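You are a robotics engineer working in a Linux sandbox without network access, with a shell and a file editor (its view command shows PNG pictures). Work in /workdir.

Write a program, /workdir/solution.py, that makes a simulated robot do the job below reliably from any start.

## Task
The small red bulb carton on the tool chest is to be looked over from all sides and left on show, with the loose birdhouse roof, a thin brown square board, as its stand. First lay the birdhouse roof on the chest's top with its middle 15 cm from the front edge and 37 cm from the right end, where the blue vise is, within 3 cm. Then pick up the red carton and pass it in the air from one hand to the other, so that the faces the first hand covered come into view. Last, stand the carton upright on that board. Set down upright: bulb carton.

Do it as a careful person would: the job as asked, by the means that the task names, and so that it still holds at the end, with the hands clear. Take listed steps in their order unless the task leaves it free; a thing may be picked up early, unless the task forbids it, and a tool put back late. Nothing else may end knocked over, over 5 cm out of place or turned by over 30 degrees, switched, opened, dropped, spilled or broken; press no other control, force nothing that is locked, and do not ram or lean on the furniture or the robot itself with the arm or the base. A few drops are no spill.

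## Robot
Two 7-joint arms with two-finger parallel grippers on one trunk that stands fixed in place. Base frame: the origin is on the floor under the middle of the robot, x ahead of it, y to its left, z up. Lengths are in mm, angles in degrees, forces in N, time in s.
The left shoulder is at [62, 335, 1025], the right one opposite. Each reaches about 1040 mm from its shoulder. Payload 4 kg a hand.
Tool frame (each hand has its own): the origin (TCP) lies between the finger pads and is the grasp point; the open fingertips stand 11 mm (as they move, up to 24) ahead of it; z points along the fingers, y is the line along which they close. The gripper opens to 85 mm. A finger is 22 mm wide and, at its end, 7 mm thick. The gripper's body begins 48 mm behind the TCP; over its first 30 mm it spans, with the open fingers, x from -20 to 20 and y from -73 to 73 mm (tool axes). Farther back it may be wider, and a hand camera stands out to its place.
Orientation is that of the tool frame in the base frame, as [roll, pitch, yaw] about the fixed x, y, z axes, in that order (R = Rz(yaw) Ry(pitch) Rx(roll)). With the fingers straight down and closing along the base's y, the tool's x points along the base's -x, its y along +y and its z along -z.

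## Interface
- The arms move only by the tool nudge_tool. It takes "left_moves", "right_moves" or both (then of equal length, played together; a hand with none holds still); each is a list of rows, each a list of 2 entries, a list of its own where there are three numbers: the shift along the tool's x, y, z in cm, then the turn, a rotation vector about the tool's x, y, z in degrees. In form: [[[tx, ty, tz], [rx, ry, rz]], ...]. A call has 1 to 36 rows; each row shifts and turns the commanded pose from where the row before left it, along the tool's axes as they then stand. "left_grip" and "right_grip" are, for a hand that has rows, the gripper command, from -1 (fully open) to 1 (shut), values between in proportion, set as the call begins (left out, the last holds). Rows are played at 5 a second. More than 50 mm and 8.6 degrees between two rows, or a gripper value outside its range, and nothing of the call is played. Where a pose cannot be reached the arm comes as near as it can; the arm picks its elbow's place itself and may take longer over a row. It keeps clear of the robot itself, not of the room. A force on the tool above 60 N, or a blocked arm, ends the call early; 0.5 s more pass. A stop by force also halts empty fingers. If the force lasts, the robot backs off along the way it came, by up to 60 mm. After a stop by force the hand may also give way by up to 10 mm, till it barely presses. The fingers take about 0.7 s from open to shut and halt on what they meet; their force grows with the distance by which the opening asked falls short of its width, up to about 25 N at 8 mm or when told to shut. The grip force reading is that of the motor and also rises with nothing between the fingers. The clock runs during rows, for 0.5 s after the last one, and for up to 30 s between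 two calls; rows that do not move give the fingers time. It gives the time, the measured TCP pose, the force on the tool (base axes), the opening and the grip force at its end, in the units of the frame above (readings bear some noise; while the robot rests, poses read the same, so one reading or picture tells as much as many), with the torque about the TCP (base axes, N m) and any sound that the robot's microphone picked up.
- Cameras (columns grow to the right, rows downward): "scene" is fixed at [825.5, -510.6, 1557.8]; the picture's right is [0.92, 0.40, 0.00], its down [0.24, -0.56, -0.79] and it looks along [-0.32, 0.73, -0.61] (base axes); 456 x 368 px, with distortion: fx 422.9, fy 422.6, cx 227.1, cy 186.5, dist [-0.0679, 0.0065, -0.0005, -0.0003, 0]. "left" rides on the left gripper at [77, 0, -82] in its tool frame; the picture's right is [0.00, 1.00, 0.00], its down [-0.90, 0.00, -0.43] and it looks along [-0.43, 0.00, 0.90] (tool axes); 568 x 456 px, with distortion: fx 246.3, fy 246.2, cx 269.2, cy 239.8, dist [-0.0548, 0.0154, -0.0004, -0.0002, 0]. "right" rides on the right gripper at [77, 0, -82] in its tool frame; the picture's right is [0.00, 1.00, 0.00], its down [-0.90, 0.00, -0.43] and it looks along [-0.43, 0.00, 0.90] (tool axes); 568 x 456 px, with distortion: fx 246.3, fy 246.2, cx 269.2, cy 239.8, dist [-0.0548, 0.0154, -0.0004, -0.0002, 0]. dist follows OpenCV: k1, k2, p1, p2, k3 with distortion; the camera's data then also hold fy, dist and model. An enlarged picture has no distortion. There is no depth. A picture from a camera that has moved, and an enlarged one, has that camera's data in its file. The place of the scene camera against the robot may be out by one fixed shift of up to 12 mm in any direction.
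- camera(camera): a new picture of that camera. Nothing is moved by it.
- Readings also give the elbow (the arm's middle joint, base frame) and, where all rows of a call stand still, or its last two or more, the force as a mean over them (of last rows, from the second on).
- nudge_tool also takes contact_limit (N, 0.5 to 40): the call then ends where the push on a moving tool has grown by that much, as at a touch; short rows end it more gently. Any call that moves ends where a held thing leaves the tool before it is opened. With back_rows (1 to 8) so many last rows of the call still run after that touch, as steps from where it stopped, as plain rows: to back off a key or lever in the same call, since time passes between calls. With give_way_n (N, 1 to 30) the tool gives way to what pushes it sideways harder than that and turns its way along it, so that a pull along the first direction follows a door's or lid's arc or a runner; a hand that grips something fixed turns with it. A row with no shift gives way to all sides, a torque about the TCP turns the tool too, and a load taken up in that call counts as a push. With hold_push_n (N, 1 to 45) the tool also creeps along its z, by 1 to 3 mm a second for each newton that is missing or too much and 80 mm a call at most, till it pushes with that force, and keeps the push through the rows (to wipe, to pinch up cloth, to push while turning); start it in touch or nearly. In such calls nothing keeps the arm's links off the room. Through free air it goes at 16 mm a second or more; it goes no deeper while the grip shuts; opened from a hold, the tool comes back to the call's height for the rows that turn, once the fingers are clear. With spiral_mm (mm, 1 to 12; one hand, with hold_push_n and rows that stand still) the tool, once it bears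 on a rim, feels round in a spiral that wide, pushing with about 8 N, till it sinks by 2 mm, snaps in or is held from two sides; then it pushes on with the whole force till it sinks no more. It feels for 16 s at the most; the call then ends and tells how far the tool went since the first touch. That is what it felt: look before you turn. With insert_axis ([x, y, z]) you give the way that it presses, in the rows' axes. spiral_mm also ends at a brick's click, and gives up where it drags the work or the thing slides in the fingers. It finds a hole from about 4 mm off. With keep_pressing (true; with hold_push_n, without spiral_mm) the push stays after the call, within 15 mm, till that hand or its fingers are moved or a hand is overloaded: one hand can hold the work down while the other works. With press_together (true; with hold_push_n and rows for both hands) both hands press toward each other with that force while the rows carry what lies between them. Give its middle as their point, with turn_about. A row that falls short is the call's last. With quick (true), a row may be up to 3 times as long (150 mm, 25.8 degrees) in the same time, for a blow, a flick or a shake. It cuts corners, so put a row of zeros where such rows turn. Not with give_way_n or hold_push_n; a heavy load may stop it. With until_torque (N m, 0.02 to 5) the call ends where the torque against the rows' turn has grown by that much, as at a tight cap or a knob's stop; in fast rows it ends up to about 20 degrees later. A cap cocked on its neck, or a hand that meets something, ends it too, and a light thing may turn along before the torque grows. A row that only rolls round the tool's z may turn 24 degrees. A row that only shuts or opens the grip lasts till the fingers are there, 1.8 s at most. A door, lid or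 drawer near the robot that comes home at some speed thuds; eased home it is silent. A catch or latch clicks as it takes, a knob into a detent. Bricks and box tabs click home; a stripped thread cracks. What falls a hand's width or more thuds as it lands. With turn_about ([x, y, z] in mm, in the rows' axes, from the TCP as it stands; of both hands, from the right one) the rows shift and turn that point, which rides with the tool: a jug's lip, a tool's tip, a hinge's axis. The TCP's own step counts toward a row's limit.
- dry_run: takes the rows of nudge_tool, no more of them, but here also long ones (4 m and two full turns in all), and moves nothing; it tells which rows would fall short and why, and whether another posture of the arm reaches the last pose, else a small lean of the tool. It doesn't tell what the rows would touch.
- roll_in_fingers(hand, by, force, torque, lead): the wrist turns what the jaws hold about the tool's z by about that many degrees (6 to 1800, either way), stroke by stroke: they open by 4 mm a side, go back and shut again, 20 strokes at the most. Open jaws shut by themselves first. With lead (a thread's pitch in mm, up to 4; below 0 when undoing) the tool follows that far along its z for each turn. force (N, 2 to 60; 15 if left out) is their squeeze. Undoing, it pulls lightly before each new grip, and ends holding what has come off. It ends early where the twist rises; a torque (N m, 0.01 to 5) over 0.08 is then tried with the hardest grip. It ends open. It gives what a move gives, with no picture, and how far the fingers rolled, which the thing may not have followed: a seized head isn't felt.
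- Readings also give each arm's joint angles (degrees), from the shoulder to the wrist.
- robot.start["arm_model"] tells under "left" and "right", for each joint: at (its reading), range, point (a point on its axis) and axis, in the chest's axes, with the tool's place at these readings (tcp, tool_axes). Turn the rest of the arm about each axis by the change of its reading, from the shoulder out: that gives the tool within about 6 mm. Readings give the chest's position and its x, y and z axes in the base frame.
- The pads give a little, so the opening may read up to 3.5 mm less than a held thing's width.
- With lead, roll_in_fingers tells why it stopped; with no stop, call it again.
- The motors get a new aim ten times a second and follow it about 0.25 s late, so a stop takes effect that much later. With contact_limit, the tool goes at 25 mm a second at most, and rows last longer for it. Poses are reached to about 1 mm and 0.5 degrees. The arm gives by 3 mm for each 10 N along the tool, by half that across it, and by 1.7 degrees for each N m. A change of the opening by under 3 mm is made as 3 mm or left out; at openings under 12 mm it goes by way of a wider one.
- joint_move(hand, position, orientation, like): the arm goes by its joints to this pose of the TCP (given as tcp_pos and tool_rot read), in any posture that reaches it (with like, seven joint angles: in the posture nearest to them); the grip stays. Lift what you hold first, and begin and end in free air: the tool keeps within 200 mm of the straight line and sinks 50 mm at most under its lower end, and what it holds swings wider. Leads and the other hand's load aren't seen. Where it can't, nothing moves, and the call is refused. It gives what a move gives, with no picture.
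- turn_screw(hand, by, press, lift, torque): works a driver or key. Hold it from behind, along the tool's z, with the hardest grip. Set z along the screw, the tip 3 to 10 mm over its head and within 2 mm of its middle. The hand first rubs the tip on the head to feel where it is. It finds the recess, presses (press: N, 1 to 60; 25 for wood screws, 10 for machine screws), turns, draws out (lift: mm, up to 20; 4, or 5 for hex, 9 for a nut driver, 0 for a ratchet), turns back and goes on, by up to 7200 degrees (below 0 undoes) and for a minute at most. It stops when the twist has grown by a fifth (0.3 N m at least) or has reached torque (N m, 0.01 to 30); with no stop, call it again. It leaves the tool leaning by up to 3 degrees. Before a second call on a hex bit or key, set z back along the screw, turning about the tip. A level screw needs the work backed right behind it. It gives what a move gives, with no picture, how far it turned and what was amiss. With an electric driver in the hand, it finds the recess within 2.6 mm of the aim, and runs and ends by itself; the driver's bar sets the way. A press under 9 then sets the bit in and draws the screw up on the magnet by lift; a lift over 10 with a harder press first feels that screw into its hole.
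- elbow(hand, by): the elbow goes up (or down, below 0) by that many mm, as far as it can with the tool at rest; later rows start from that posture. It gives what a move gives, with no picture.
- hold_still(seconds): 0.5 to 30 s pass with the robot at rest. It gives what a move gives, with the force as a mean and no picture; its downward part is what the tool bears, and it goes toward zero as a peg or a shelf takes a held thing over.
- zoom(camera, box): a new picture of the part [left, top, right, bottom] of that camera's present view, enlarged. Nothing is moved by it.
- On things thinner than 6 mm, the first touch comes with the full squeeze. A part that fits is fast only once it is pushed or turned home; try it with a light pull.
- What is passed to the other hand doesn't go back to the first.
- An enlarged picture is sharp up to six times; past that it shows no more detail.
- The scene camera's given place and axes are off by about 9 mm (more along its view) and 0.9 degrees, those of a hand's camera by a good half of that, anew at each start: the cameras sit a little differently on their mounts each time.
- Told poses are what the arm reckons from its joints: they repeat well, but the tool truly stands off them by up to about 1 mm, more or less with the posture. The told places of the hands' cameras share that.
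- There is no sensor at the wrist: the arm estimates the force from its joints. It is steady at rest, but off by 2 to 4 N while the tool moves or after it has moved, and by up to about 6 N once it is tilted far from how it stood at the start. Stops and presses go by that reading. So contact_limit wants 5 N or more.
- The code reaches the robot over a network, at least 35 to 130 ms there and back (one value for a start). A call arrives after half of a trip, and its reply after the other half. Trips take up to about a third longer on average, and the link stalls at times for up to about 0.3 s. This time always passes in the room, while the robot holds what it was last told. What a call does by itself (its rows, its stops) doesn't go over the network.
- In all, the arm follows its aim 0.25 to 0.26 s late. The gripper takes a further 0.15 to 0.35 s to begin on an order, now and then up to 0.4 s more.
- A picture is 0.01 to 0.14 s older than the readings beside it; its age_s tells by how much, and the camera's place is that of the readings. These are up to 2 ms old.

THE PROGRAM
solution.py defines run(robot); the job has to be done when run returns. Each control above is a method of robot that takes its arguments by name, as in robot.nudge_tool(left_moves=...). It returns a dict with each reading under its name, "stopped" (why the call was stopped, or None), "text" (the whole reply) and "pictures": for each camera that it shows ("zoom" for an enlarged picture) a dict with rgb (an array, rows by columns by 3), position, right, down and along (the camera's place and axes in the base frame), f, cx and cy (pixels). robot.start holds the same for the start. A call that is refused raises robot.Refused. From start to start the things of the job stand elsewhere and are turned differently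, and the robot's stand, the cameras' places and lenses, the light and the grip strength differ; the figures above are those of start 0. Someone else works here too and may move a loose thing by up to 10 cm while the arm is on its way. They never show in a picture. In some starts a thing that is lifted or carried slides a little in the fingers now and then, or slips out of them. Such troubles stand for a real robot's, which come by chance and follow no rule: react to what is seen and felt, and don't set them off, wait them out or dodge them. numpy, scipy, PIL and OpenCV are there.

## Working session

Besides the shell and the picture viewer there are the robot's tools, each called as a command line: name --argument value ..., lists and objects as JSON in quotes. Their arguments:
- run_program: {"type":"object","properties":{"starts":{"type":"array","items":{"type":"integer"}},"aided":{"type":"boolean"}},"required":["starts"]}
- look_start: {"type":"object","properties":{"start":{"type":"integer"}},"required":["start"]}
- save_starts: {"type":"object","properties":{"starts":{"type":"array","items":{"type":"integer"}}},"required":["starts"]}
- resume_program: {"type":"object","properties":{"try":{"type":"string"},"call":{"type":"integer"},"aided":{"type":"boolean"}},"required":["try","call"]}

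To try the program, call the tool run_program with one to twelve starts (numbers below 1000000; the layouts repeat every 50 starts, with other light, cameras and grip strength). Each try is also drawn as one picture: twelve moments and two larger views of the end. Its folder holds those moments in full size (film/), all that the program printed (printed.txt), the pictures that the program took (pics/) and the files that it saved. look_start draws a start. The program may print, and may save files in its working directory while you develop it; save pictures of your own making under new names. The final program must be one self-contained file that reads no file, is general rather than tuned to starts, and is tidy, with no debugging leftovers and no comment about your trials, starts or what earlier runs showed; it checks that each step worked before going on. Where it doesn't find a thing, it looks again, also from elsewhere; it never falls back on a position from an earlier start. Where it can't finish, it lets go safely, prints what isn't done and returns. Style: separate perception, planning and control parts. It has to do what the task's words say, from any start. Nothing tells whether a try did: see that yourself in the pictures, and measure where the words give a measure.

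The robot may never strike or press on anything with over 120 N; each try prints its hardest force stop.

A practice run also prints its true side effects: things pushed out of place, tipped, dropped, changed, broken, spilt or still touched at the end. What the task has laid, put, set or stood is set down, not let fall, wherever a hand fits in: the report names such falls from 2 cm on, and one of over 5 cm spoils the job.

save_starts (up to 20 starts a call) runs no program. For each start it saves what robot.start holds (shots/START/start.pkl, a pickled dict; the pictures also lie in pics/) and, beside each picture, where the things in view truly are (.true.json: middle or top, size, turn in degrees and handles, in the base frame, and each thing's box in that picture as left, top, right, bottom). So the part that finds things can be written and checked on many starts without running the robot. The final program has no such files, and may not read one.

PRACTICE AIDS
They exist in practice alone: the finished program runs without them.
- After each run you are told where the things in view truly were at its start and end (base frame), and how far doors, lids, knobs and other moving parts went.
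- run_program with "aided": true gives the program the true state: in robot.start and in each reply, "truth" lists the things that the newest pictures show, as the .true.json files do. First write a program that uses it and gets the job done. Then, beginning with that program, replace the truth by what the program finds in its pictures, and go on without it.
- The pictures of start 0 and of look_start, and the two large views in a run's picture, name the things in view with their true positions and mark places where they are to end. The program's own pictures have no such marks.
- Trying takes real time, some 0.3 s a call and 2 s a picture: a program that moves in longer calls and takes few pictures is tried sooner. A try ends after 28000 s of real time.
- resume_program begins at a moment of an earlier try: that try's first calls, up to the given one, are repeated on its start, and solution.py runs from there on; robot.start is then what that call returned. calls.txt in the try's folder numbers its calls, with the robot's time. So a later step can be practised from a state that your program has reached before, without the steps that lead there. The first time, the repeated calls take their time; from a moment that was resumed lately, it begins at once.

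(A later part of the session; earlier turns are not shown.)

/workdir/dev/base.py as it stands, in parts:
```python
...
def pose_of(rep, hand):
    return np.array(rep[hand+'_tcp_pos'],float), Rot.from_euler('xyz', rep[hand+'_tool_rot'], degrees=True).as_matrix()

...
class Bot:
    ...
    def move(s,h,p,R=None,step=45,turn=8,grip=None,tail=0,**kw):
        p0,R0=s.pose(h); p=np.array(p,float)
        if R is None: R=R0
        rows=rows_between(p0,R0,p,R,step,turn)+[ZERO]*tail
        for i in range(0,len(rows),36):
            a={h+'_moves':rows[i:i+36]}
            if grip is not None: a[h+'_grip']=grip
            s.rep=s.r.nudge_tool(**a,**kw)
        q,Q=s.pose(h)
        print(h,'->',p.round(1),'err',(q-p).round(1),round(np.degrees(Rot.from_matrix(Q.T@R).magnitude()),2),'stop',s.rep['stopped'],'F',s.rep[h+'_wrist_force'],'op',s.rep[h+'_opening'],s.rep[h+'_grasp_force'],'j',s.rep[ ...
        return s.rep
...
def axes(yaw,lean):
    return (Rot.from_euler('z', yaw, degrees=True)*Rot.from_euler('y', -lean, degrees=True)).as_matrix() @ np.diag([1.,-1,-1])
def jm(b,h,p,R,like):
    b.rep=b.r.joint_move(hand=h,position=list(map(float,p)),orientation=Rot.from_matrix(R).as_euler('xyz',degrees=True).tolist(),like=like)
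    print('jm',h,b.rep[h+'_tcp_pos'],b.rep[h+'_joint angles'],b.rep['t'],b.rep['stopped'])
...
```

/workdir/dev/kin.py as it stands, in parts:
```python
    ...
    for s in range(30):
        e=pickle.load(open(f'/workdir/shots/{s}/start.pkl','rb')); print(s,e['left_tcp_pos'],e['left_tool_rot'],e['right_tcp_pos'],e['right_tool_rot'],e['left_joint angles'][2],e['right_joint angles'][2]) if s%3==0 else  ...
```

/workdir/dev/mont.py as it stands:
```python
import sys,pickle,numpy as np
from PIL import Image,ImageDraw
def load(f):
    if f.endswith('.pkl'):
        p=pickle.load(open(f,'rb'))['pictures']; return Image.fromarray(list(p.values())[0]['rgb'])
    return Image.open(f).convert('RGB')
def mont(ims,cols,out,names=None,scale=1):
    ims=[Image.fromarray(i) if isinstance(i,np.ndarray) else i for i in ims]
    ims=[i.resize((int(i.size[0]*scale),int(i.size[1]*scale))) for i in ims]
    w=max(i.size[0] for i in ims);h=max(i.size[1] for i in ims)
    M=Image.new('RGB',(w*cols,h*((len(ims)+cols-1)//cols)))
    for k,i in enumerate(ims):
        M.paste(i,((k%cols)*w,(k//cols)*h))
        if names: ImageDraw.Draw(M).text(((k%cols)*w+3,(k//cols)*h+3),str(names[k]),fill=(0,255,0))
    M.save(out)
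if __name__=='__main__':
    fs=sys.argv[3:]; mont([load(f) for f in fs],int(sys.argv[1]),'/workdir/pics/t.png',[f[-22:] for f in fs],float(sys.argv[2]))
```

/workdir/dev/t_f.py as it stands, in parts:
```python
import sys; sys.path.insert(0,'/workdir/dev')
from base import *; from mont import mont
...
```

View /workdir/pics/t.png

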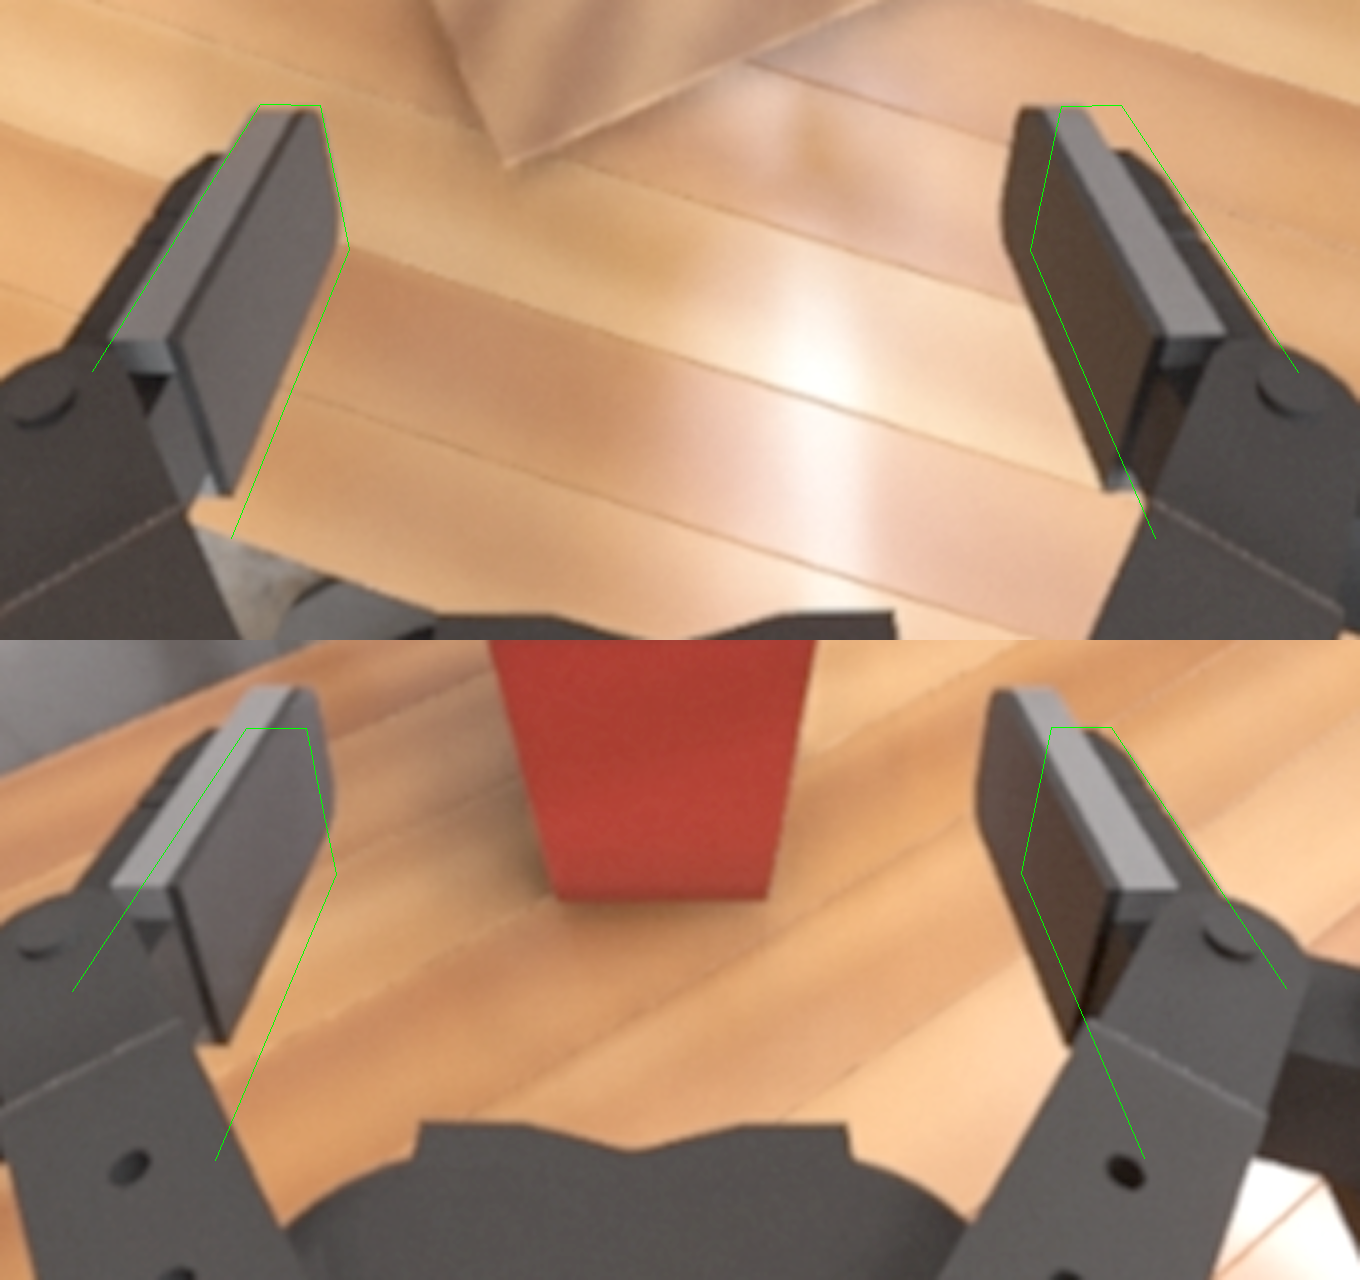

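```bash
cd /workdir && cat > dev/t_m.py <<'EOF'
import sys; sys.path.insert(0,'/workdir/dev')
from base import *; from mont import mont
np.set_printoptions(precision=3,suppress=True)
for h in ('left','right'):
    A=[]
    for s in range(30):
        d=pickle.load(open(f'/workdir/shots/{s}/start.pkl','rb')); pic=d['pictures'][h]; p,R=pose_of(d,h)
        A.append(np.r_[R.T@(pic['position']-p),R.T@pic['along'],pic['f'],pic['cx'],pic['cy'],pic['dist'][0]])
    A=np.array(A); print(h,A.mean(0),A.std(0))
ims=[]
for s in (1,2,3,5,8,17):
    r=pickle.load(open(f'/workdir/runs/006_start{s}/r1.pkl','rb')); im=r['pictures']['right']['rgb'][:300]
    f=cv2.GaussianBlur(im.astype(np.float32),(0,0),1)+3
    L=np.log(f); rg=L[...,0]-L[...,1]; gb=L[...,1]-L[...,2]
    g=lambda a,lo,hi: np.repeat((np.clip((a-lo)/(hi-lo),0,1)*255).astype(np.uint8)[...,None],3,2)
    if s in(1,3,5,17): ims+=[im,g(gb-rg,-.2,.3),g(L[...,0]+0.5*rg,4.9,5.8)]
mont(ims,3,'/workdir/pics/t.png')
EOF
python3 dev/t_m.py
```

```text
left [ 76.856   0.095 -81.246  -0.43   -0.      0.903 246.3   269.2   239.8
  -0.055] [0.441 0.272 0.761 0.001 0.001 0.    0.    0.    0.    0.   ]
right [ 76.69   -0.309 -81.909  -0.43   -0.      0.903 246.3   269.2   239.8
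  -0.055] [1.059 0.981 0.197 0.001 0.001 0.    0.    0.    0.    0.   ]
```

View /workdir/pics/t.png

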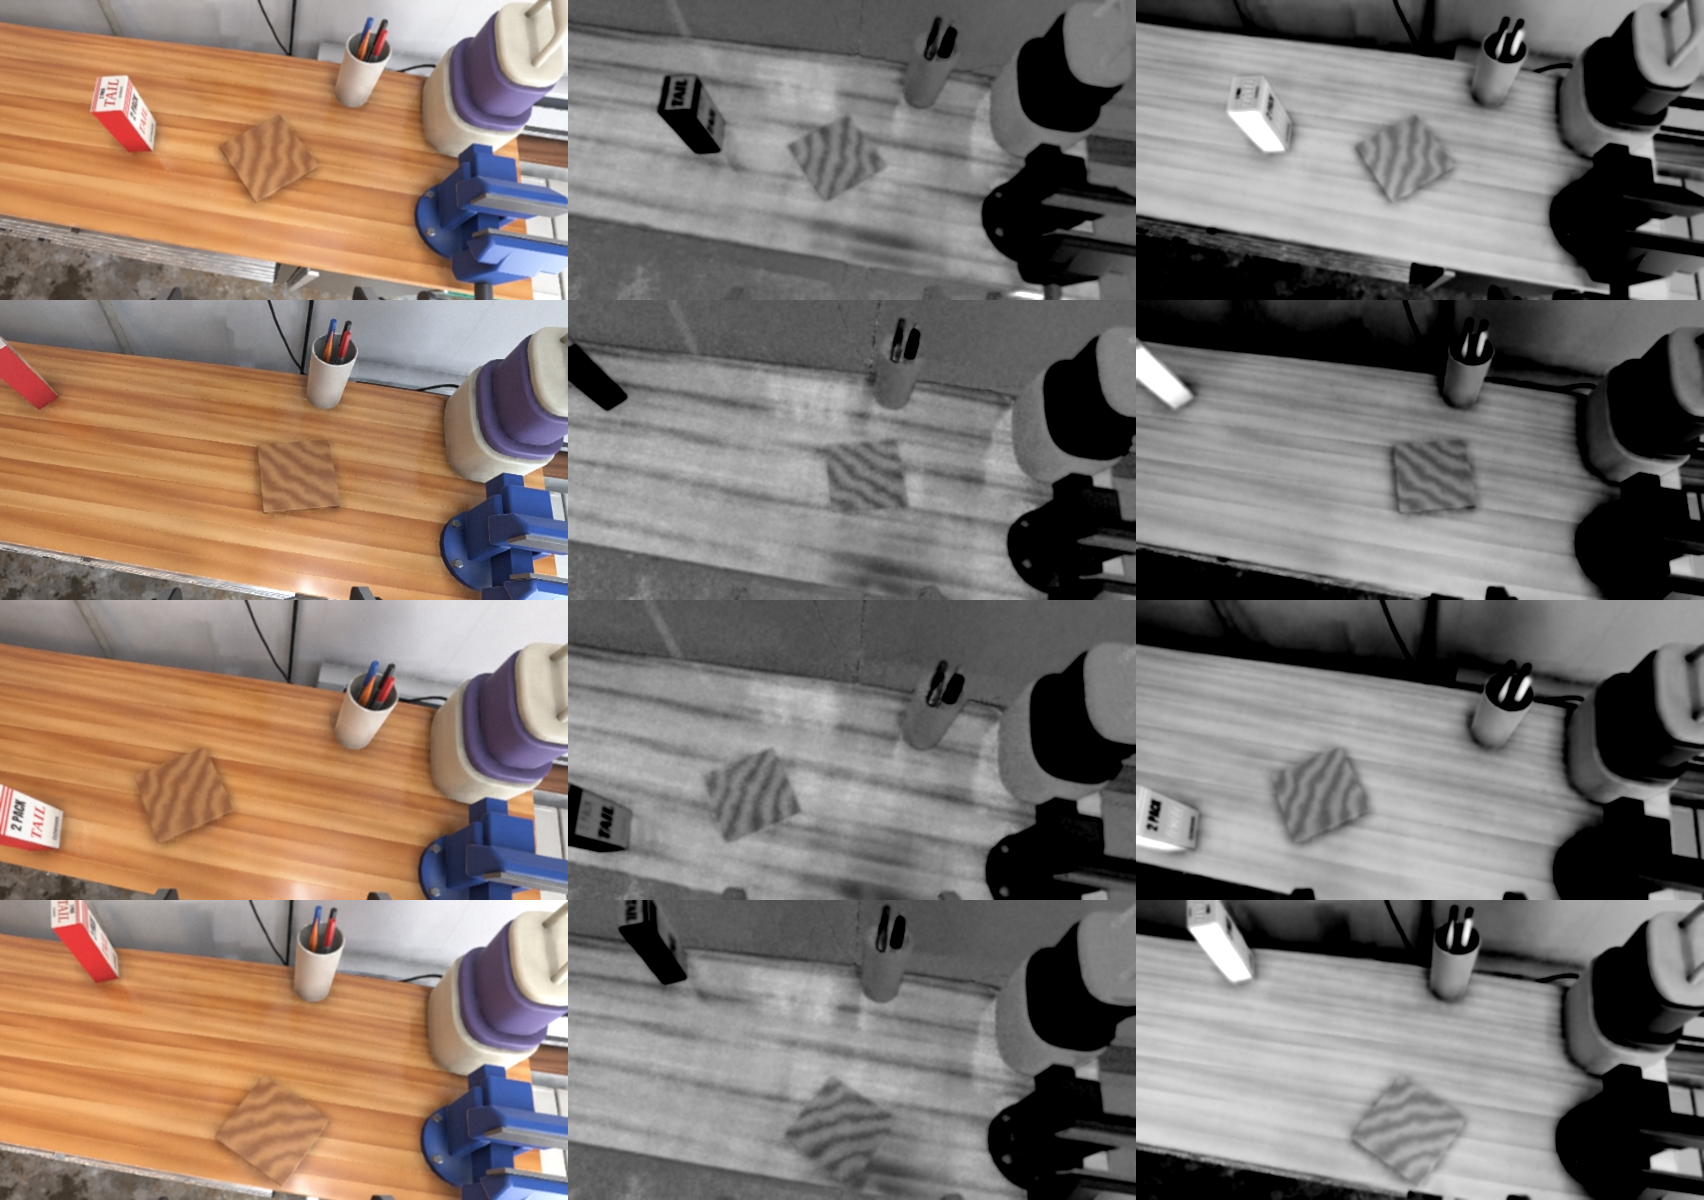

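```bash
mkdir -p /workdir/src && cd /workdir && cat > src/1_head.py <<'EOF'
"""Lay the birdhouse roof in its place, pass the bulb carton from hand to hand, stand it on the roof.

Lengths are in mm, angles in degrees and poses in the base frame, unless said otherwise.
The parts, in order: geometry, perception, planning, control and the job itself.
"""
import itertools
from dataclasses import dataclass

import cv2
import numpy as np
from scipy.spatial.transform import Rotation

# The things. The carton's axes run across its printed face, from its front to its back, and up.
BOARD_SIDE = 140.0
BOARD_THICKNESS = 11.0
CARTON_SIZE = np.array([70.0, 50.0, 110.0])
CARTON_HALF = CARTON_SIZE / 2
CHEST_DEPTH = 470.0

# The board's place on the chest's top.
GOAL_FROM_FRONT = 150.0
GOAL_FROM_RIGHT = 370.0

# The robot.
SHOULDER = {"left": np.array([62.0, 335.0, 1025.0]), "right": np.array([62.0, -335.0, 1025.0])}
WRIST_BEHIND_TCP = 310.0
FULL_OPENING = 85.0
FINGERTIP_AHEAD = 11.0
FINGER_HALF_WIDTH = 11.0
FINGER_THICKNESS = 7.0
CAMERA_PLACE = np.array([77.0, 0.0, -82.0])
CAMERA_PITCH = 25.45

UP = np.array([0.0, 0.0, 1.0])


class Unfinished(Exception):
    """The job cannot be carried on; the message says why."""


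# ---------------------------------------------------------------------------------------------
# Geometry
# ---------------------------------------------------------------------------------------------

@dataclass
class Pose:
    """A position and a rotation matrix whose columns are the frame's axes."""
    p: np.ndarray
    R: np.ndarray

    def __matmul__(self, other):
        return Pose(self.p + self.R @ other.p, self.R @ other.R)

    def inverse(self):
        return Pose(-self.R.T @ self.p, self.R.T)

    def points(self, local):
        return local @ self.R.T + self.p

    def shifted(self, by):
        return Pose(self.p + by, self.R)

    def backed(self, by):
        """Drawn back along its own z."""
        return self.shifted(-by * self.R[:, 2])

    def gap(self, other):
        """Distance and angle to another pose."""
        return np.linalg.norm(other.p - self.p), np.linalg.norm(rotation_vector(self.R.T @ other.R))


def rotation(vector):
    return Rotation.from_rotvec(vector, degrees=True).as_matrix()


def rotation_vector(matrix):
    return Rotation.from_matrix(matrix).as_rotvec(degrees=True)


def unit(vector):
    return vector / np.maximum(np.linalg.norm(vector, axis=-1, keepdims=True), 1e-9)


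def heading(yaw):
    return np.array([np.cos(np.radians(yaw)), np.sin(np.radians(yaw)), 0.0])


def yaw_of(vector):
    return np.degrees(np.arctan2(vector[1], vector[0]))


def wrapped(angle, period=360.0):
    return (angle + period / 2) % period - period / 2


def tilt_of(pose):
    return np.degrees(np.arccos(np.clip(pose.R[2, 2], -1.0, 1.0)))


def tool_axes(yaw, lean):
    """Fingers leaning from straight down toward the heading yaw, with the camera on top."""
    return rotation([0, 0, yaw]) @ rotation([0, -lean, 0]) @ np.diag([1.0, -1.0, -1.0])


@dataclass
class ChestTop:
    """The chest's top: its front right corner and the heading from its front to its back."""
    corner: np.ndarray
    yaw: float

    @property
    def height(self):
        return self.corner[2]

    def point(self, from_front, from_right, above=0.0):
        return self.corner + rotation([0, 0, self.yaw]) @ [from_front, from_right, above]

    def local(self, points):
        """Distances from the front edge and from the right end, and the height above the top."""
        return (points - self.corner) @ rotation([0, 0, self.yaw])

    def covers(self, points, margin=0.0):
        local = self.local(points)
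        return ((local[..., 0] > margin) & (local[..., 0] < CHEST_DEPTH - margin)
                & (local[..., 1] > margin))


EOF
cat > src/2_perception.py <<'EOF'
# ---------------------------------------------------------------------------------------------
# Perception
# ---------------------------------------------------------------------------------------------

NOMINAL_MOUNT = Pose(CAMERA_PLACE, rotation([0, -CAMERA_PITCH, 0]) @ rotation([0, 0, 90]))
WOOD_COLOUR = np.array([210.0, 141.0, 86.0])


def ramp(values, low, high):
    return np.clip((values - low) / (high - low), 0.0, 1.0)


def wood_mask(rgb):
    red, green, blue = np.moveaxis(cv2.GaussianBlur(rgb, (0, 0), 0.8), -1, 0)
    return ((red > 70) & (blue < 0.68 * red) & (green > 0.47 * red) & (green < 0.87 * red)
            & (red - 2 * green + blue < 0.24 * red))


class View:
    """A picture, balanced on the wood's colour, with its camera and maps of what it shows."""

    def __init__(self, picture, camera):
        self.camera = camera
        self.focal = np.array([picture["f"], picture.get("fy", picture["f"])])
        self.centre = np.array([picture["cx"], picture["cy"]])
        self.dist = np.asarray(picture.get("dist", np.zeros(5)), float)
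        rgb = np.asarray(picture["rgb"], np.float32)
        wood = wood_mask(rgb)
        if wood.mean() > 0.03:
            gain = WOOD_COLOUR / np.median(rgb[wood], axis=0)
            level = gain[0]
            rgb = rgb * (level * np.clip(gain / level, 0.85, 1.18) ** 0.5).astype(np.float32)
        self.rgb = rgb
        self.wood = wood_mask(rgb).astype(np.float32)
        red, green, blue = np.moveaxis(cv2.GaussianBlur(rgb, (0, 0), 0.6) + 1, -1, 0)
        self.lit = ramp(red, 75, 115)
        self.red = ramp((red - 2 * green + blue) / red, 0.12, 0.48) * ramp(red, 50, 80)
        self.paper = ramp(blue / red, 0.5, 0.82) * self.lit
        self.carton = np.minimum(self.red + self.paper, 1.0)
        self.dark = (1 - self.lit) * (1 - self.red)

    def project(self, points):
        """Pixels of points; those behind the camera land far outside the picture."""
        local = (points - self.camera.p) @ self.camera.R
        depth = np.maximum(local[..., 2], 1e-3)
        x, y = np.clip(local[..., 0] / depth, -3, 3), np.clip(local[..., 1] / depth, -3, 3)
        k1, k2, p1, p2, k3 = self.dist
        r2 = x * x + y * y
        radial = 1 + r2 * (k1 + r2 * (k2 + r2 * k3))
        u = x * radial + 2 * p1 * x * y + p2 * (r2 + 2 * x * x)
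        v = y * radial + p1 * (r2 + 2 * y * y) + 2 * p2 * x * y
        return np.stack([u, v], -1) * self.focal + self.centre

    def on_level(self, pixels, height):
        """Where the pixels' rays meet a level plane."""
        plain = ((np.asarray(pixels, float) - self.centre) / self.focal).reshape(-1, 1, 2)
        plain = cv2.undistortPoints(plain, np.eye(3), self.dist)[:, 0]
        rays = np.column_stack([plain, np.ones(len(plain))]) @ self.camera.R.T
        return self.camera.p + rays * ((height - self.camera.p[2]) / np.minimum(rays[:, 2:], -1e-3))

    def inside(self, pixels):
        rows, columns = self.wood.shape
        return np.all((pixels > 1) & (pixels < [columns - 2, rows - 2]), axis=-1)

    @staticmethod
    def sample(image, pixels):
        """The image's values at a two-dimensional array of pixels, zero outside it."""
        return cv2.remap(image, pixels.astype(np.float32), None, cv2.INTER_LINEAR)

    def level_grid(self, xs, ys, height):
        """Pixels of a level grid, with x down its rows and y along its columns."""
        x, y = np.meshgrid(xs, ys, indexing="ij")
        return self.project(np.stack([x, y, np.full_like(x, height)], -1))


# Fitting a model's edges to a picture

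@dataclass
class Edges:
    """Points on a model's edges, a way across each edge, and the map that falls along that way."""
    points: np.ndarray
    along: np.ndarray
    across: np.ndarray
    maps: np.ndarray

    @staticmethod
    def of(segments, spacing):
        """From segments given as (start, end, across, index of the map)."""
        rows = []
        for start, end, across, map_index in segments:
            start, end = np.asarray(start, float), np.asarray(end, float)
            count = max(2, round(np.linalg.norm(end - start) / spacing))
            rows += [(start + (end - start) * (i + 0.5) / count, unit(end - start), across, map_index)
                     for i in range(count)]
        return Edges(*(np.array(column) for column in zip(*rows)))


def find_edges(view, maps, edges, pose, reach, avoid):
    """For each edge point: its pixel, its normal, how far off the fall lies, and if there is one."""
    pixels = view.project(pose.points(edges.points))
    normals = unit(view.project(pose.points(edges.points + edges.along)) - pixels) @ [[0, 1], [-1, 0]]
    across = view.project(pose.points(edges.points + edges.across)) - pixels
    normals *= np.sign(np.sum(normals * across, axis=1, keepdims=True))
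    steps = np.arange(-reach - 2, reach + 2.1, 0.5)
    lines = pixels[:, None] + steps[:, None] * normals[:, None]
    rows = np.arange(len(pixels))
    profiles = np.array([view.sample(image, lines) for image in maps])[edges.maps, rows]
    falls, steps = profiles[:, :-6] - profiles[:, 6:], steps[3:-3]
    best = np.argmax(falls * (1 - 0.3 * np.abs(steps) / reach), axis=1)
    peak = falls[rows, best]
    weights = np.maximum(falls - peak[:, None] / 2, 0) * (np.abs(steps - steps[best, None]) <= 2)
    offsets = weights @ steps / np.maximum(weights.sum(axis=1), 1e-9)
    found = (peak > 0.25) & view.inside(pixels + offsets[:, None] * normals)
    if avoid is not None:
        around = pixels[:, None] + (offsets[:, None] + [-2.0, 2.5])[..., None] * normals[:, None]
        found &= view.sample(avoid, around).max(axis=1) < 0.5
    return pixels, normals, offsets, found


def fit_edges(view, maps, edges_at, guess, spread, reaches, avoid=None):
    """Move a model from a guess until its edges lie on the picture's.

    spread tells how far it may shift along and turn about each of its own axes.
    Returns the pose and the share of the edge points that then lie on an edge.
    """
    def posed(change):
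        return guess @ Pose(change[:3], rotation(change[3:]))

    change = np.zeros(6)
    stiffness = np.diag(1 / np.asarray(spread, float) ** 2)
    for reach in reaches:
        edges = edges_at(posed(change))
        pixels, normals, offsets, found = find_edges(view, maps, edges, posed(change), reach, avoid)
        moved = [view.project(posed(change + 0.1 * step).points(edges.points)) for step in np.eye(6)]
        slopes = np.column_stack([np.sum((m - pixels) * normals, axis=1) / 0.1 for m in moved])
        step = np.zeros(6)
        for scale in (reach, reach / 2, reach / 4, reach / 4):
            misses = offsets - slopes @ step
            weighted = slopes.T * (0.3 * found / (1 + (misses / max(scale, 0.7)) ** 2) ** 2)
            step = np.linalg.solve(weighted @ slopes + stiffness, weighted @ offsets - stiffness @ change)
        change += step
    return posed(change), np.mean(found & (np.abs(offsets - slopes @ step) < 1.5))


# The hand camera's mount

def finger_outline():
    """The outline of the open fingers' pads as the hand's camera sees it, in the tool frame."""
    inner, outer = FULL_OPENING / 2, FULL_OPENING / 2 + FINGER_THICKNESS
    side, tip = FINGER_HALF_WIDTH, FINGERTIP_AHEAD
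    segments = []
    for sign in (1, -1):
        segments += [([-side, sign * inner, tip - 6], [-side, sign * inner, tip - 33], [1, 0, 0], 0),
                     ([5 - side, sign * inner, tip], [side - 5, sign * inner, tip], [0, 0, -1], 0),
                     ([side, sign * (inner + 2), tip], [side, sign * (outer - 1), tip], [0, 0, -1], 0),
                     ([side, sign * outer, tip - 1], [side, sign * outer, tip - 7], [0, -sign, 0], 0)]
    return Edges.of(segments, spacing=1.0)


def find_mount(picture):
    """The camera's pose in the tool frame, from its picture of the open fingers over wood."""
    view = View(picture, NOMINAL_MOUNT)
    backdrop = cv2.GaussianBlur(2 * view.rgb[..., 0] - view.rgb[..., 2], (0, 0), 0.6) / 250
    outline = finger_outline()
    fits = [fit_edges(view, [backdrop], lambda _: outline, Pose(np.array([x, y, 0.0]), np.eye(3)),
                      [8, 8, 8, 0.05, 0.05, 0.3], (12, 8, 5, 3, 2, 2))
            for x, y in ((0, 0), (5, 4), (5, -4), (-5, 4), (-5, -4))]
    fingers, share = max(fits, key=lambda fit: fit[1])
    return fingers.inverse() @ NOMINAL_MOUNT if share > 0.7 else None


# The chest's top

def find_top_height(first, second):
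    """The height at which the wood's grain coincides in two views, or None."""
    lens = (first.camera.p + second.camera.p) / 2
    xs, ys = lens[0] + np.arange(-50.0, 500.0, 4.0), lens[1] + np.arange(-200.0, 500.0, 6.0)
    grains = []
    for view in (first, second):
        green = np.log(view.rgb[..., 1] + 5)
        grain = cv2.GaussianBlur(green, (0, 0), 1.0) - cv2.GaussianBlur(green, (0, 0), 4.0)
        grains.append(np.clip(grain, -0.1, 0.1) * cv2.erode(view.wood, np.ones((9, 9))))

    def likeness(height):
        a, b = (view.sample(grain, view.level_grid(xs, ys, height))
                for view, grain in zip((first, second), grains))
        both = (a != 0) & (b != 0)
        return np.corrcoef(a[both], b[both])[0, 1] if both.sum() > 1500 else 0.0

    rough = max(lens[2] - np.arange(250.0, 600.0, 4.0), key=likeness)
    height = max(rough + np.arange(-4.0, 4.0, 0.5), key=likeness)
    return height if likeness(height) > 0.5 else None


def outermost_line(along, across, slopes):
    """The lowest well-supported line across = offset + slope * along: (offset, slope) or None."""
    best = None
    for slope in slopes:
        offsets = across - slope * along
        near = np.abs(offsets[:, None] - offsets) < 2.5
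        below = np.sum(offsets < offsets[:, None] - 6, axis=1)
        merit = near.sum(axis=1) - 2 * below
        if len(merit) and (best is None or merit.max() > best[0]):
            best = merit.max(), near[np.argmax(merit)]
    if best is None or best[1].sum() < 25:
        return None
    slope, offset = np.polyfit(along[best[1]], across[best[1]], 1)
    return offset, slope


def find_top(view, height):
    """The front edge and the right end of the wood seen from above them, or None."""
    x0, y0 = view.camera.p[:2]
    xs, ys = np.arange(-250.0, 450.0, 2.0), np.arange(-350.0, 450.0, 2.0)
    pixels = view.level_grid(x0 + xs, y0 + ys, height)
    wood = (view.sample(view.wood, pixels) > 0.5).astype(np.uint8)
    wood = cv2.morphologyEx(wood, cv2.MORPH_OPEN, np.ones((5, 5)))
    count, labels, stats, _ = cv2.connectedComponentsWithStats(wood)
    if count < 2:
        return None
    wood = labels == 1 + np.argmax(stats[1:, cv2.CC_STAT_AREA])
    seen = view.inside(pixels)

    def border(mask, visible, across, along):
        first, lanes = np.argmax(mask, axis=0), np.arange(mask.shape[1])
        true = (first > 3) & visible[first - 3, lanes]
        return along[true], across[first[true]] - 1.0

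    front = outermost_line(*border(wood, seen, xs, ys), np.arange(-0.3, 0.3, 0.005))
    if front is None:
        return None
    right = outermost_line(*border(wood.T, seen.T, ys, xs), [-front[1]])
    if right is None or abs(right[1] + front[1]) > 0.08:
        return None
    x, y = np.linalg.solve([[1, -front[1]], [-right[1], 1]], [front[0], right[0]])
    return ChestTop(np.array([x0 + x, y0 + y, height]), -np.degrees(np.arctan(front[1])))


# The board

def board_shade(view):
    """A map in which the top's grain all but cancels and the board stands out darker."""
    red, green = np.log(view.rgb[..., 0] + 3), np.log(view.rgb[..., 1] + 3)
    return cv2.GaussianBlur(1.6 * red - 0.6 * green, (0, 0), 0.6)


def square_scores(shade, valid, half, band):
    """For an upright square at each cell: how much darker it is than outside, on all its sides."""
    def mean(rows, columns):
        size = (columns, rows)
        share = cv2.blur(valid, size, borderType=cv2.BORDER_CONSTANT)
        total = cv2.blur(shade * valid, size, borderType=cv2.BORDER_CONSTANT)
        return total / np.maximum(share, 1e-3), share

    sides = []
    for axis, (level, share) in enumerate((mean(band, 2 * half - 3), mean(2 * half - 3, band))):
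        for sign in (1, -1):
            inner, outer = sign * (half - band // 2 - 1), sign * (half + band // 2 + 1)
            seen = np.minimum(np.roll(share, inner, axis), np.roll(share, outer, axis)) > 0.3
            contrast = np.roll(level, outer, axis) - np.roll(level, inner, axis)
            sides.append(np.where(seen, np.tanh(contrast / 0.15), 0.0))
    sides = np.sort(sides, axis=0)
    filled = mean(2 * half, 2 * half)[1] > 0.55
    return filled * (sides.mean(axis=0) + sides[1]) / 2


def find_board(view, top):
    """The pose of the middle of the board's upper face, or None."""
    cell, height = 2.0, top.height + BOARD_THICKNESS
    middle = top.point(CHEST_DEPTH / 2, top.local(view.camera.p)[1], BOARD_THICKNESS)
    shade, usable = board_shade(view), cv2.erode(view.wood, np.ones((3, 3)))

    def best_square(centre, span, yaw):
        steps = np.arange(-span, span + 1, cell)
        grid = np.stack([*np.meshgrid(steps, steps, indexing="ij"), np.zeros((len(steps),) * 2)], -1)
        frame = Pose(centre, rotation([0, 0, yaw]))
        points = frame.points(grid)
        pixels = view.project(points)
        valid = view.sample(usable, pixels) * top.covers(points, -BOARD_SIDE / 2)
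        scores = square_scores(view.sample(shade, pixels), valid.astype(np.float32),
                               round(BOARD_SIDE / 2 / cell), 7)
        best = np.unravel_index(np.argmax(scores), scores.shape)
        return scores[best], Pose(points[best], frame.R)

    def best_of(centre, span, yaws):
        return max((best_square(centre, span, yaw) for yaw in yaws), key=lambda found: found[0])

    _, rough = best_of(middle, 480, np.arange(0, 90, 9))
    score, board = best_of(rough.p, 130, yaw_of(rough.R[:, 0]) + np.arange(-9, 9.1, 1.5))
    DEBUG['board'] = score
    return board if score > 0.45 else None


# The carton: two plain red sides; the front and back are white with print and red bars at the top.

RED_BARS = ((45.0, 49.0), (37.0, 41.0), (29.0, 33.0))
PLAIN_BAND = (-55.0, -24.0)
FACES = [(axis, sign) for axis in range(3) for sign in (1, -1)]
CARTON_MAP, RED_MAP = 0, 1


def faces_seen(view, positions, rotations):
    """For each pose and face: the cosine of the angle at which the camera sees it."""
    lens = np.einsum("nij,ni->nj", rotations, view.camera.p - positions)
    normals = np.array([sign * np.eye(3)[axis] for axis, sign in FACES])
    return np.sum(unit(lens[:, None] - normals * CARTON_HALF) * normals, axis=-1)


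def face_borders():
    """Each border of each face: the face, the one beyond, the border's ends and the way out."""
    for (face, (axis, sign)), (beyond, (other, way)) in itertools.permutations(enumerate(FACES), 2):
        if axis != other:
            out, run = way * np.eye(3)[other], np.eye(3)[3 - axis - other] * (CARTON_HALF - 2)
            middle = (sign * np.eye(3)[axis] + out) * CARTON_HALF
            yield face, beyond, middle - run, middle + run, out


def carton_edges(view, pose):
    """The carton's edges that show in this view: outline, borders of the red sides, red bars."""
    facing = faces_seen(view, pose.p[None], pose.R[None])[0]
    segments = []
    for face, beyond, start, end, out in face_borders():
        if facing[face] > 0.05 and FACES[face][0] == 0:
            segments.append((start, end, out, RED_MAP))
        elif facing[face] > 0.05 >= facing[beyond]:
            segments.append((start, end, out, CARTON_MAP))
    pixel_size = np.linalg.norm(pose.p - view.camera.p) / view.focal[0]
    for face, (axis, sign) in enumerate(FACES):
        if axis == 1 and facing[face] > 0.7 * pixel_size:
            x, y = CARTON_HALF[0] - 2, sign * CARTON_HALF[1]
            low, high = RED_BARS[-1][0], RED_BARS[0][1]
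            segments += [([-x, y, low], [x, y, low], -UP, RED_MAP), ([-x, y, high], [x, y, high], UP, RED_MAP)]
    return Edges.of(segments, spacing=3.0)


def carton_probes():
    """Points on the faces with their share of red (NaN: unknown), and points just outside them."""
    on_faces, outside = [], []
    for face, (axis, sign) in enumerate(FACES):
        ticks = [[sign * half] if i == axis else np.arange(5.0, 2 * half, 10.0) - half
                 for i, half in enumerate(CARTON_HALF)]
        for point in itertools.product(*ticks):
            redness = 1.0 if axis == 0 else np.nan
            if axis == 1 and RED_BARS[-1][0] < point[2] < RED_BARS[0][1]:
                redness = 0.55
            elif axis == 1 and PLAIN_BAND[0] < point[2] < PLAIN_BAND[1]:
                redness = 0.0
            on_faces.append((point, face, redness))
    for face, beyond, start, end, out in face_borders():
        outside += [(point + 6 * out, face, beyond) for point in np.linspace(start, end, 6)[1:-1]]
    return [np.array(column) for column in (*zip(*on_faces), *zip(*outside))]


CARTON_PROBES = carton_probes()


def carton_scores(view, top, poses):
    """How well each pose explains the picture, up to 1. What the dark fingers hide counts little."""
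    points, faces, redness, ring, ring_faces, ring_beyond = CARTON_PROBES
    positions, rotations = np.array([pose.p for pose in poses]), np.array([pose.R for pose in poses])
    facing = np.maximum(faces_seen(view, positions, rotations), 0)
    blur = 2.5 * view.focal[0] / np.linalg.norm(positions.mean(axis=0) - view.camera.p)
    maps = cv2.GaussianBlur(np.dstack([view.carton, view.red, view.dark]), (0, 0), blur)

    pixels = view.project(points @ rotations.transpose(0, 2, 1) + positions[:, None])
    carton, red, dark = np.moveaxis(view.sample(maps, pixels), -1, 0)
    shown = (1 - dark) * view.inside(pixels)
    match = carton - np.nan_to_num(np.abs(red - redness * shown))
    weights = facing[:, faces]
    within = np.sum(weights * match, axis=1) / np.sum(weights * (0.8 * shown + 0.2), axis=1)

    ring = ring @ rotations.transpose(0, 2, 1) + positions[:, None]
    rays = ring - view.camera.p
    behind = view.camera.p + rays * (top.height - view.camera.p[2]) / np.minimum(rays[..., 2:], -1e-3)
    carton, red, _ = np.moveaxis(view.sample(maps, view.project(ring)), -1, 0)
    spill = np.where(top.covers(behind, 5), carton, red)
    weights = np.sqrt(facing[:, ring_faces]) * (facing[:, ring_beyond] == 0)
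    return within - 0.7 * np.sum(weights * spill, axis=1) / weights.sum(axis=1)


def best_carton(view, top, poses, spread_at):
    """Refine the most promising of these poses; returns (merit, pose)."""
    scores = carton_scores(view, top, poses)
    fits, tried = [], []
    for index in np.argsort(-scores)[:60]:
        guess = poses[index]
        if len(fits) < 4 and not any(np.all(np.less(guess.gap(other), (14, 14))) for other in tried):
            tried.append(guess)
            reach = max(4.0, 6 * view.focal[0] / np.linalg.norm(guess.p - view.camera.p))
            pose, share = fit_edges(view, (view.carton, view.red), lambda at: carton_edges(view, at), guess,
                                    spread_at(guess), (reach, reach, reach * 0.7, 4, 3, 2, 2), view.dark)
            DEBUG.setdefault('fits', []).append((round(carton_scores(view, top, [pose])[0], 2), round(share, 2)))
            fits.append((carton_scores(view, top, [pose])[0] + 0.5 * share, pose))
    return max(fits, key=lambda fit: fit[0])


STANCES = [(np.eye(3), 180), (rotation([90, 0, 0]), 360), (rotation([0, 90, 0]), 360)]


def red_spots(view, top):
    """Pixels in the middle of the largest red patches above the chest's top."""
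    patches = cv2.dilate((view.red > 0.35).astype(np.uint8), np.ones((9, 9)))
    _, _, stats, middles = cv2.connectedComponentsWithStats(patches)
    order = 1 + np.argsort(-stats[1:, cv2.CC_STAT_AREA])
    return [middles[i] for i in order if stats[i, cv2.CC_STAT_AREA] > 200
            and top.covers(view.on_level(middles[i], top.height + 60)[0], -40)][:3]


def find_resting_carton(view, top):
    """The pose of the carton standing or lying on the top or on the board, or None."""
    def spread_at(pose):
        upward = np.abs(pose.R[2])
        return np.r_[15 - 10 * upward, 0.3 + 15 * upward]

    best = (0.0, None)
    steps = np.arange(-48.0, 49.0, 12.0)
    for spot in red_spots(view, top):
        for stance, turns in STANCES:
            height = top.height + np.abs(stance[2]) @ CARTON_HALF
            middle = view.on_level(spot, top.height + 1.4 * (height - top.height))[0]
            rotations = [rotation([0, 0, yaw]) @ stance for yaw in range(0, turns, 15)]
            poses = [Pose(np.array([middle[0] + x, middle[1] + y, height]), R)
                     for x in steps for y in steps for R in rotations]
            best = max(best, best_carton(view, top, poses, spread_at), key=lambda fit: fit[0])
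    DEBUG['merit'] = best[0]
    return best[1] if best[0] > 0.85 else None


def find_held_carton(view, top, expected, closing):
    """The pose of the carton that may have slid or turned between jaws, or None.

    closing is the carton's axis along which the jaws close.
    """
    pinched, sideways = np.eye(3)[closing], np.eye(3)[1 - closing]
    poses = [expected @ Pose(side * sideways + lift * UP, rotation(turn * pinched))
             for side in range(-18, 19, 6) for lift in range(-30, 13, 6) for turn in range(-32, 33, 8)]
    spread = np.r_[10 - 7 * pinched, 1.5 + 10 * pinched]
    merit, pose = best_carton(view, top, poses, lambda _: spread)
    DEBUG['merit'] = merit
    return pose if merit > 0.75 else None


EOF
cat > dev/per.py <<'EOF'
import sys,pickle,glob,time; sys.path.insert(0,'/workdir/dev')
from mont import mont
DEBUG={}
for f in ('1_head','2_perception'): exec(compile(open(f'/workdir/src/{f}.py').read(),f,'exec'))
np.set_printoptions(precision=1,suppress=True,linewidth=170)
def tool(st,h): return Pose(np.array(st[h+'_tcp_pos'],float),Rotation.from_euler('xyz',st[h+'_tool_rot'],degrees=True).as_matrix())
def told(pic): return Pose(np.array(pic['position']),np.array([pic['right'],pic['down'],pic['along']]).T)
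def tru(r,n): return next((t for t in r['truth'] if t['name']==n),None)
def ld(f):
    r=pickle.load(open(f,'rb')); h=list(r['pictures'])[0]; return r,h,r['pictures'][h]
def truetop(d):
    import json
    v=tru(ld(d+'/r0.pkl')[0],'bench vise jaw')['centre']; return ChestTop(np.array([v[0]-77,v[1]-120,930.]),0.)
def draw(view,pose,half=None,col=(0,255,0),im=None):
    half=CARTON_HALF if half is None else half
    im=np.clip(view.rgb,0,255).astype(np.uint8).copy() if im is None else im
    if pose is None: return im
    C=np.array(list(itertools.product((1,-1),repeat=3)))
    for a,b in itertools.combinations(C,2):
        if (a!=b).sum()==1:
            uv=view.project(pose.points(np.linspace(a*half,b*half,5))); cv2.polylines(im,[(uv*16).astype(np.int32)],False,col,1,cv2.LINE_AA,4)
    return im
EOF
cat > dev/t_p.py <<'EOF'
exec(open('/workdir/dev/per.py').read())
for d in sorted(glob.glob('/workdir/runs/006_*')):
    top=truetop(d); print(d)
    for n in ('r1','r2_0','r4','r5','r10','l0','l1_0','l2_0','l9'):
        try: r,h,pic=ld(f'{d}/{n}.pkl')
        except FileNotFoundError: continue
        m=find_mount(pic); rgb=pic['rgb'].astype(np.float32)
        print('  ',n,None if m is None else m.p-CAMERA_PLACE,end=';')
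    print(np.median(rgb[wood_mask(rgb)],axis=0))
    r,h,pic=ld(d+'/r0.pkl'); v=View(pic,told(pic)); r,h,pic=ld(d+'/r1.pkl'); v1=View(pic,told(pic))
    t=find_top(v,930.); print('  top',t and (t.corner-top.corner,round(t.yaw,1)),find_top_height(v,v1))
    for n in ('r0','r1','r2_0','r4','l0','l0b','l9','l11','r10'):
        try: r,h,pic=ld(f'{d}/{n}.pkl')
        except FileNotFoundError: continue
        t0=time.time(); b=find_board(View(pic,told(pic)),top); T=tru(r,'birdhouse roof')
        print('  ',n,round(float(DEBUG['board']),2),b and T and (b.p-T['centre'])[:2],end=';')
    print(round(time.time()-t0,2))
EOF
python3 dev/t_p.py
```

```text
/workdir/runs/006_start1
   r1 None;   r2_0 [ 2.9  1.3 -4.5];   r4 [ 2.9  1.3 -4.6];   r5 [ 2.9  1.3 -4.5];   r10 [ 3.2  1.1 -5.3];   l0 None;   l1_0 [ 5.3 -1.3  4.2];   l2_0 [ 5.3 -1.3  4.2];   l9 [ 5.4 -1.3  4. ];[200. 135.  86.]
  top None 936.0999999999999
   r0 0.49 [-9.9 -7.5];   r1 0.54 [-11.8   8.6];   r2_0 0.69 [-4.3  4.9];   r4 0.66 [-4.8  2.7];   l0 0.56 [-14.2   8.2];   l0b 0.65 [-13.6   8.7];   l9 0.59 [-3.7  7.5];   l11 0.81 [-3.8 14.6];   r10 0.85 [-8.   3.3];0.45
/workdir/runs/006_start17
   r1 None;   r2_0 None;   r4 None;   r5 [-4.2 -0.  11.2];   r10 [-3.8 -0.1 10.8];   l0 None;   l1_0 [ 1.1 -2.3 -6. ];   l2_0 [ 1.1 -2.3 -6.1];   l9 [ 1.2 -2.3 -6.1];[177. 115.  69.]
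  top None 949.1500000000001
   r0 0.41 None;   r1 0.4 None;   r2_0 0.45 [-16.9   7.6];   r4 0.6 [-10.2  -1.1];   l0 0.71 [ 2.4 14.5];   l0b 0.72 [-2.8 16.1];   l9 0.57 [ 142.2 -242.3];   l11 0.86 [-4.  11.6];   r10 0.71 [-18.7  -3.5];0.43
/workdir/runs/006_start2
   r1 None;   r2_0 [ 0.7  7.4 -5. ];   r4 [-0.7  7.8 -6.3];   r5 [-1.   7.8 -6.3];   l0 None;   l1_0 [ -1.2   3.2 -11.3];   l2_0 [ -1.2   3.2 -11.3];[223. 151.  97.]
  top None None
   r0 0.59 [  4.9 -11. ];   r1 0.51 [ 1.1 13.8];   r2_0 0.71 [-1.2  9.3];   r4 0.62 [-4.6  8.1];   l0 0.74 [-1.6 16.5];   l0b 0.69 [-4.3 23.2];0.45
/workdir/runs/006_start3
   r1 None;   r2_0 [ 4.5  1.8 -6.4];   r4 [ 4.4  1.8 -6.4];   r5 [ 4.5  1.8 -6.3];   r10 [ 4.8  1.9 -6.7];   l0 None;   l1_0 [-7.9 -0.5  8.2];   l2_0 [-7.9 -0.4  8.2];   l9 [-7.9 -0.5  8.3];[192. 130.  81.]
  top (array([ -0.6, 158.2,   0. ]), np.float64(0.9)) None
   r0 0.66 [-11.9 -10.1];   r1 0.54 [-6.9  4.1];   r2_0 0.69 [-2.3  0.8];   r4 0.67 [-4.2  0.8];   l0 0.55 [-18.5 125.5];   l0b 0.52 [-34.7 119.9];   l9 0.5 [  9.4 238.6];   l11 0.67 [ 1.7 20.1];   r10 0.79 [-8.1  8.4];0.43
/workdir/runs/006_start5
   r1 None;   r2_0 [-2.1 -0.5  6.8];   r4 None;   r5 [-2.1 -0.5  6.8];   r10 [-2.  -0.5  6.6];   l0 None;   l1_0 None;   l2_0 None;   l9 [-2.  -4.2 -2.8];[200. 143.  92.]
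  top None None
   r0 0.51 [ 27.4 -39.8];   r1 0.47 [-23. -19.];   r2_0 0.53 [-2.1  3.8];   r4 0.46 [ 5.  -1.2];   l0 0.62 [0.3 6.2];   l0b 0.64 [ 0.5 10.6];   l9 0.48 [249.1 -44.2];   l11 0.82 [1.  6.9];   r10 0.74 [-11.5   1.7];0.44
/workdir/runs/006_start8
   r1 None;   r2_0 [-3.5 -2.8  2.7];   r4 None;   r5 [-3.4 -2.8  2.8];   r10 [-3.6 -2.8  2.8];   l0 None;   l1_0 None;   l2_0 None;   l9 None;[160. 101.  60.]
  top None None
   r0 0.56 [ -1.9 -12.8];   r1 0.43 None;   r2_0 0.53 [-1.6 -0.2];   r4 0.52 [-0.8 -0.9];   l0 0.56 [-3.5  8.2];   l0b 0.56 [-5.5  6.7];   l9 0.52 [ 6.4 -7.9];   l11 0.77 [ 17.2 -29.8];   r10 0.72 [-10.8  -2. ];0.42
```

```bash
cd /workdir && cat >> dev/per.py <<'EOF'
def mounts(d):
    M={}
    for h,ns in (('right',('r5','r2_0','r10')),('left',('l9','l2_0','l1_0','l11'))):
        for n in ns:
            try: m=find_mount(ld(f'{d}/{n}.pkl')[2])
            except FileNotFoundError: continue
            if m is not None: M[h]=m; break
        M.setdefault(h,NOMINAL_MOUNT)
    return M
def view_of(f,M):
    r,h,pic=ld(f); return r,View(pic,told(pic)@NOMINAL_MOUNT.inverse()@M[h])
EOF
cat > dev/t_c.py <<'EOF'
exec(open('/workdir/dev/per.py').read())
ims=[]
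for d in sorted(glob.glob('/workdir/runs/006_*')):
    top=truetop(d); print(d); M=mounts(d)
    for n in ('l0','l1_0','l2_0','r10','l11'):
        try: r,v=view_of(f'{d}/{n}.pkl',M)
        except FileNotFoundError: continue
        DEBUG.clear(); t0=time.time(); c=find_resting_carton(v,top); T=tru(r,'bulb box')
        print('  ',n,round(DEBUG['merit'],2),c and (c.p-T['centre'],float(round(wrapped(yaw_of(c.R[:,0])-T['yaw'],180),1)),int(tilt_of(c))),round(time.time()-t0,1),end=';')
    print()
    if d[-1] in '58':
        r,v=view_of(f'{d}/r0.pkl',M); ims.append(np.dstack([v.wood,v.red,v.paper]).astype(np.float32).__mul__(255).astype(np.uint8))
        r,v=view_of(f'{d}/l1_0.pkl',M); ims.append(draw(v,find_resting_carton(v,top)))
        r,v=view_of(f'{d}/r5.pkl',M); ims.append(np.dstack([v.wood,v.red,v.paper]).astype(np.float32).__mul__(255).astype(np.uint8))
mont(ims,3,'/workdir/pics/t.png')
EOF
python3 dev/t_c.py
```

```text
/workdir/runs/006_start1
   l0 1.05 (array([ 0.6, -1.2,  1.4]), -2.1, 0) 1.0;   l1_0 1.38 (array([ 1.3,  0.1, -0.5]), -0.9, 0) 1.0;   l2_0 1.37 (array([ 0.7, -0.2, -1.1]), -0.3, 0) 1.1;   r10 1.02 (array([ 1.6,  3.5, -9.6]), 1.0, 0) 1.5;   l11 1.15 (array([ 1. , -5.8, -5.8]), 0.4, 0) 1.4;
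/workdir/runs/006_start17
   l0 1.19 (array([ 7. , -6.2, -0.5]), -17.1, 0) 0.9;   l1_0 1.3 (array([0.1, 1.4, 2.4]), -0.9, 0) 0.5;   l2_0 1.26 (array([ 1.1,  1.7, -1.1]), -0.5, 0) 1.0;   r10 0.95 (array([  0.4,  -0.2, -10. ]), 0.4, 0) 1.5;   l11 1.21 (array([ 3.9, -1.2, -2.9]), -0.7, 0) 1.3;
/workdir/runs/006_start2
   l0 1.18 (array([-4.6,  1.3, -1. ]), -0.7, 0) 0.9;   l1_0 1.32 (array([-1.3,  2. , -0.7]), -0.1, 0) 1.3;   l2_0 1.27 (array([-0.5,  1.4, -2.2]), 0.1, 0) 1.5;
/workdir/runs/006_start3
   l0 1.0 (array([3.5, 2.8, 0.6]), -3.0, 0) 0.9;   l1_0 1.36 (array([-0.7,  1.8, -0.3]), 0.0, 0) 0.9;   l2_0 1.37 (array([-0.4,  1.4, -2.1]), 0.1, 0) 1.4;   r10 1.02 (array([ 2.6,  1.8, -8.4]), 1.2, 0) 1.5;   l11 1.19 (array([ 4.5, -3.2, -2.8]), -1.2, 0) 1.4;
/workdir/runs/006_start5
   l0 1.39 (array([-1.5,  0.6,  3. ]), -0.8, 0) 0.9;   l1_0 1.4 (array([-1.3,  0.1,  1.3]), -0.9, 0) 1.0;   l2_0 1.39 (array([-0.7,  0.3, -1.1]), -0.3, 0) 1.0;   r10 0.98 (array([ 4.3, -0.5, -9.5]), -3.5, 0) 1.5;   l11 1.24 (array([ 0.7, -3. , -5.7]), -1.4, 0) 1.4;
/workdir/runs/006_start8
   l0 1.34 (array([ 0.7,  1.3, -0.5]), -0.1, 0) 0.9;   l1_0 1.31 (array([-0. ,  1.1, -1.9]), 0.1, 0) 1.0;   l2_0 1.3 (array([ 0.4, -0. , -1.6]), 0.3, 0) 1.0;   r10 1.26 (array([ 1.4, -0.6, -1.3]), -2.3, 0) 1.5;   l11 0.94 (array([  30.1, -465.8,  -41.2]), -2.8, 89) 1.3;
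```

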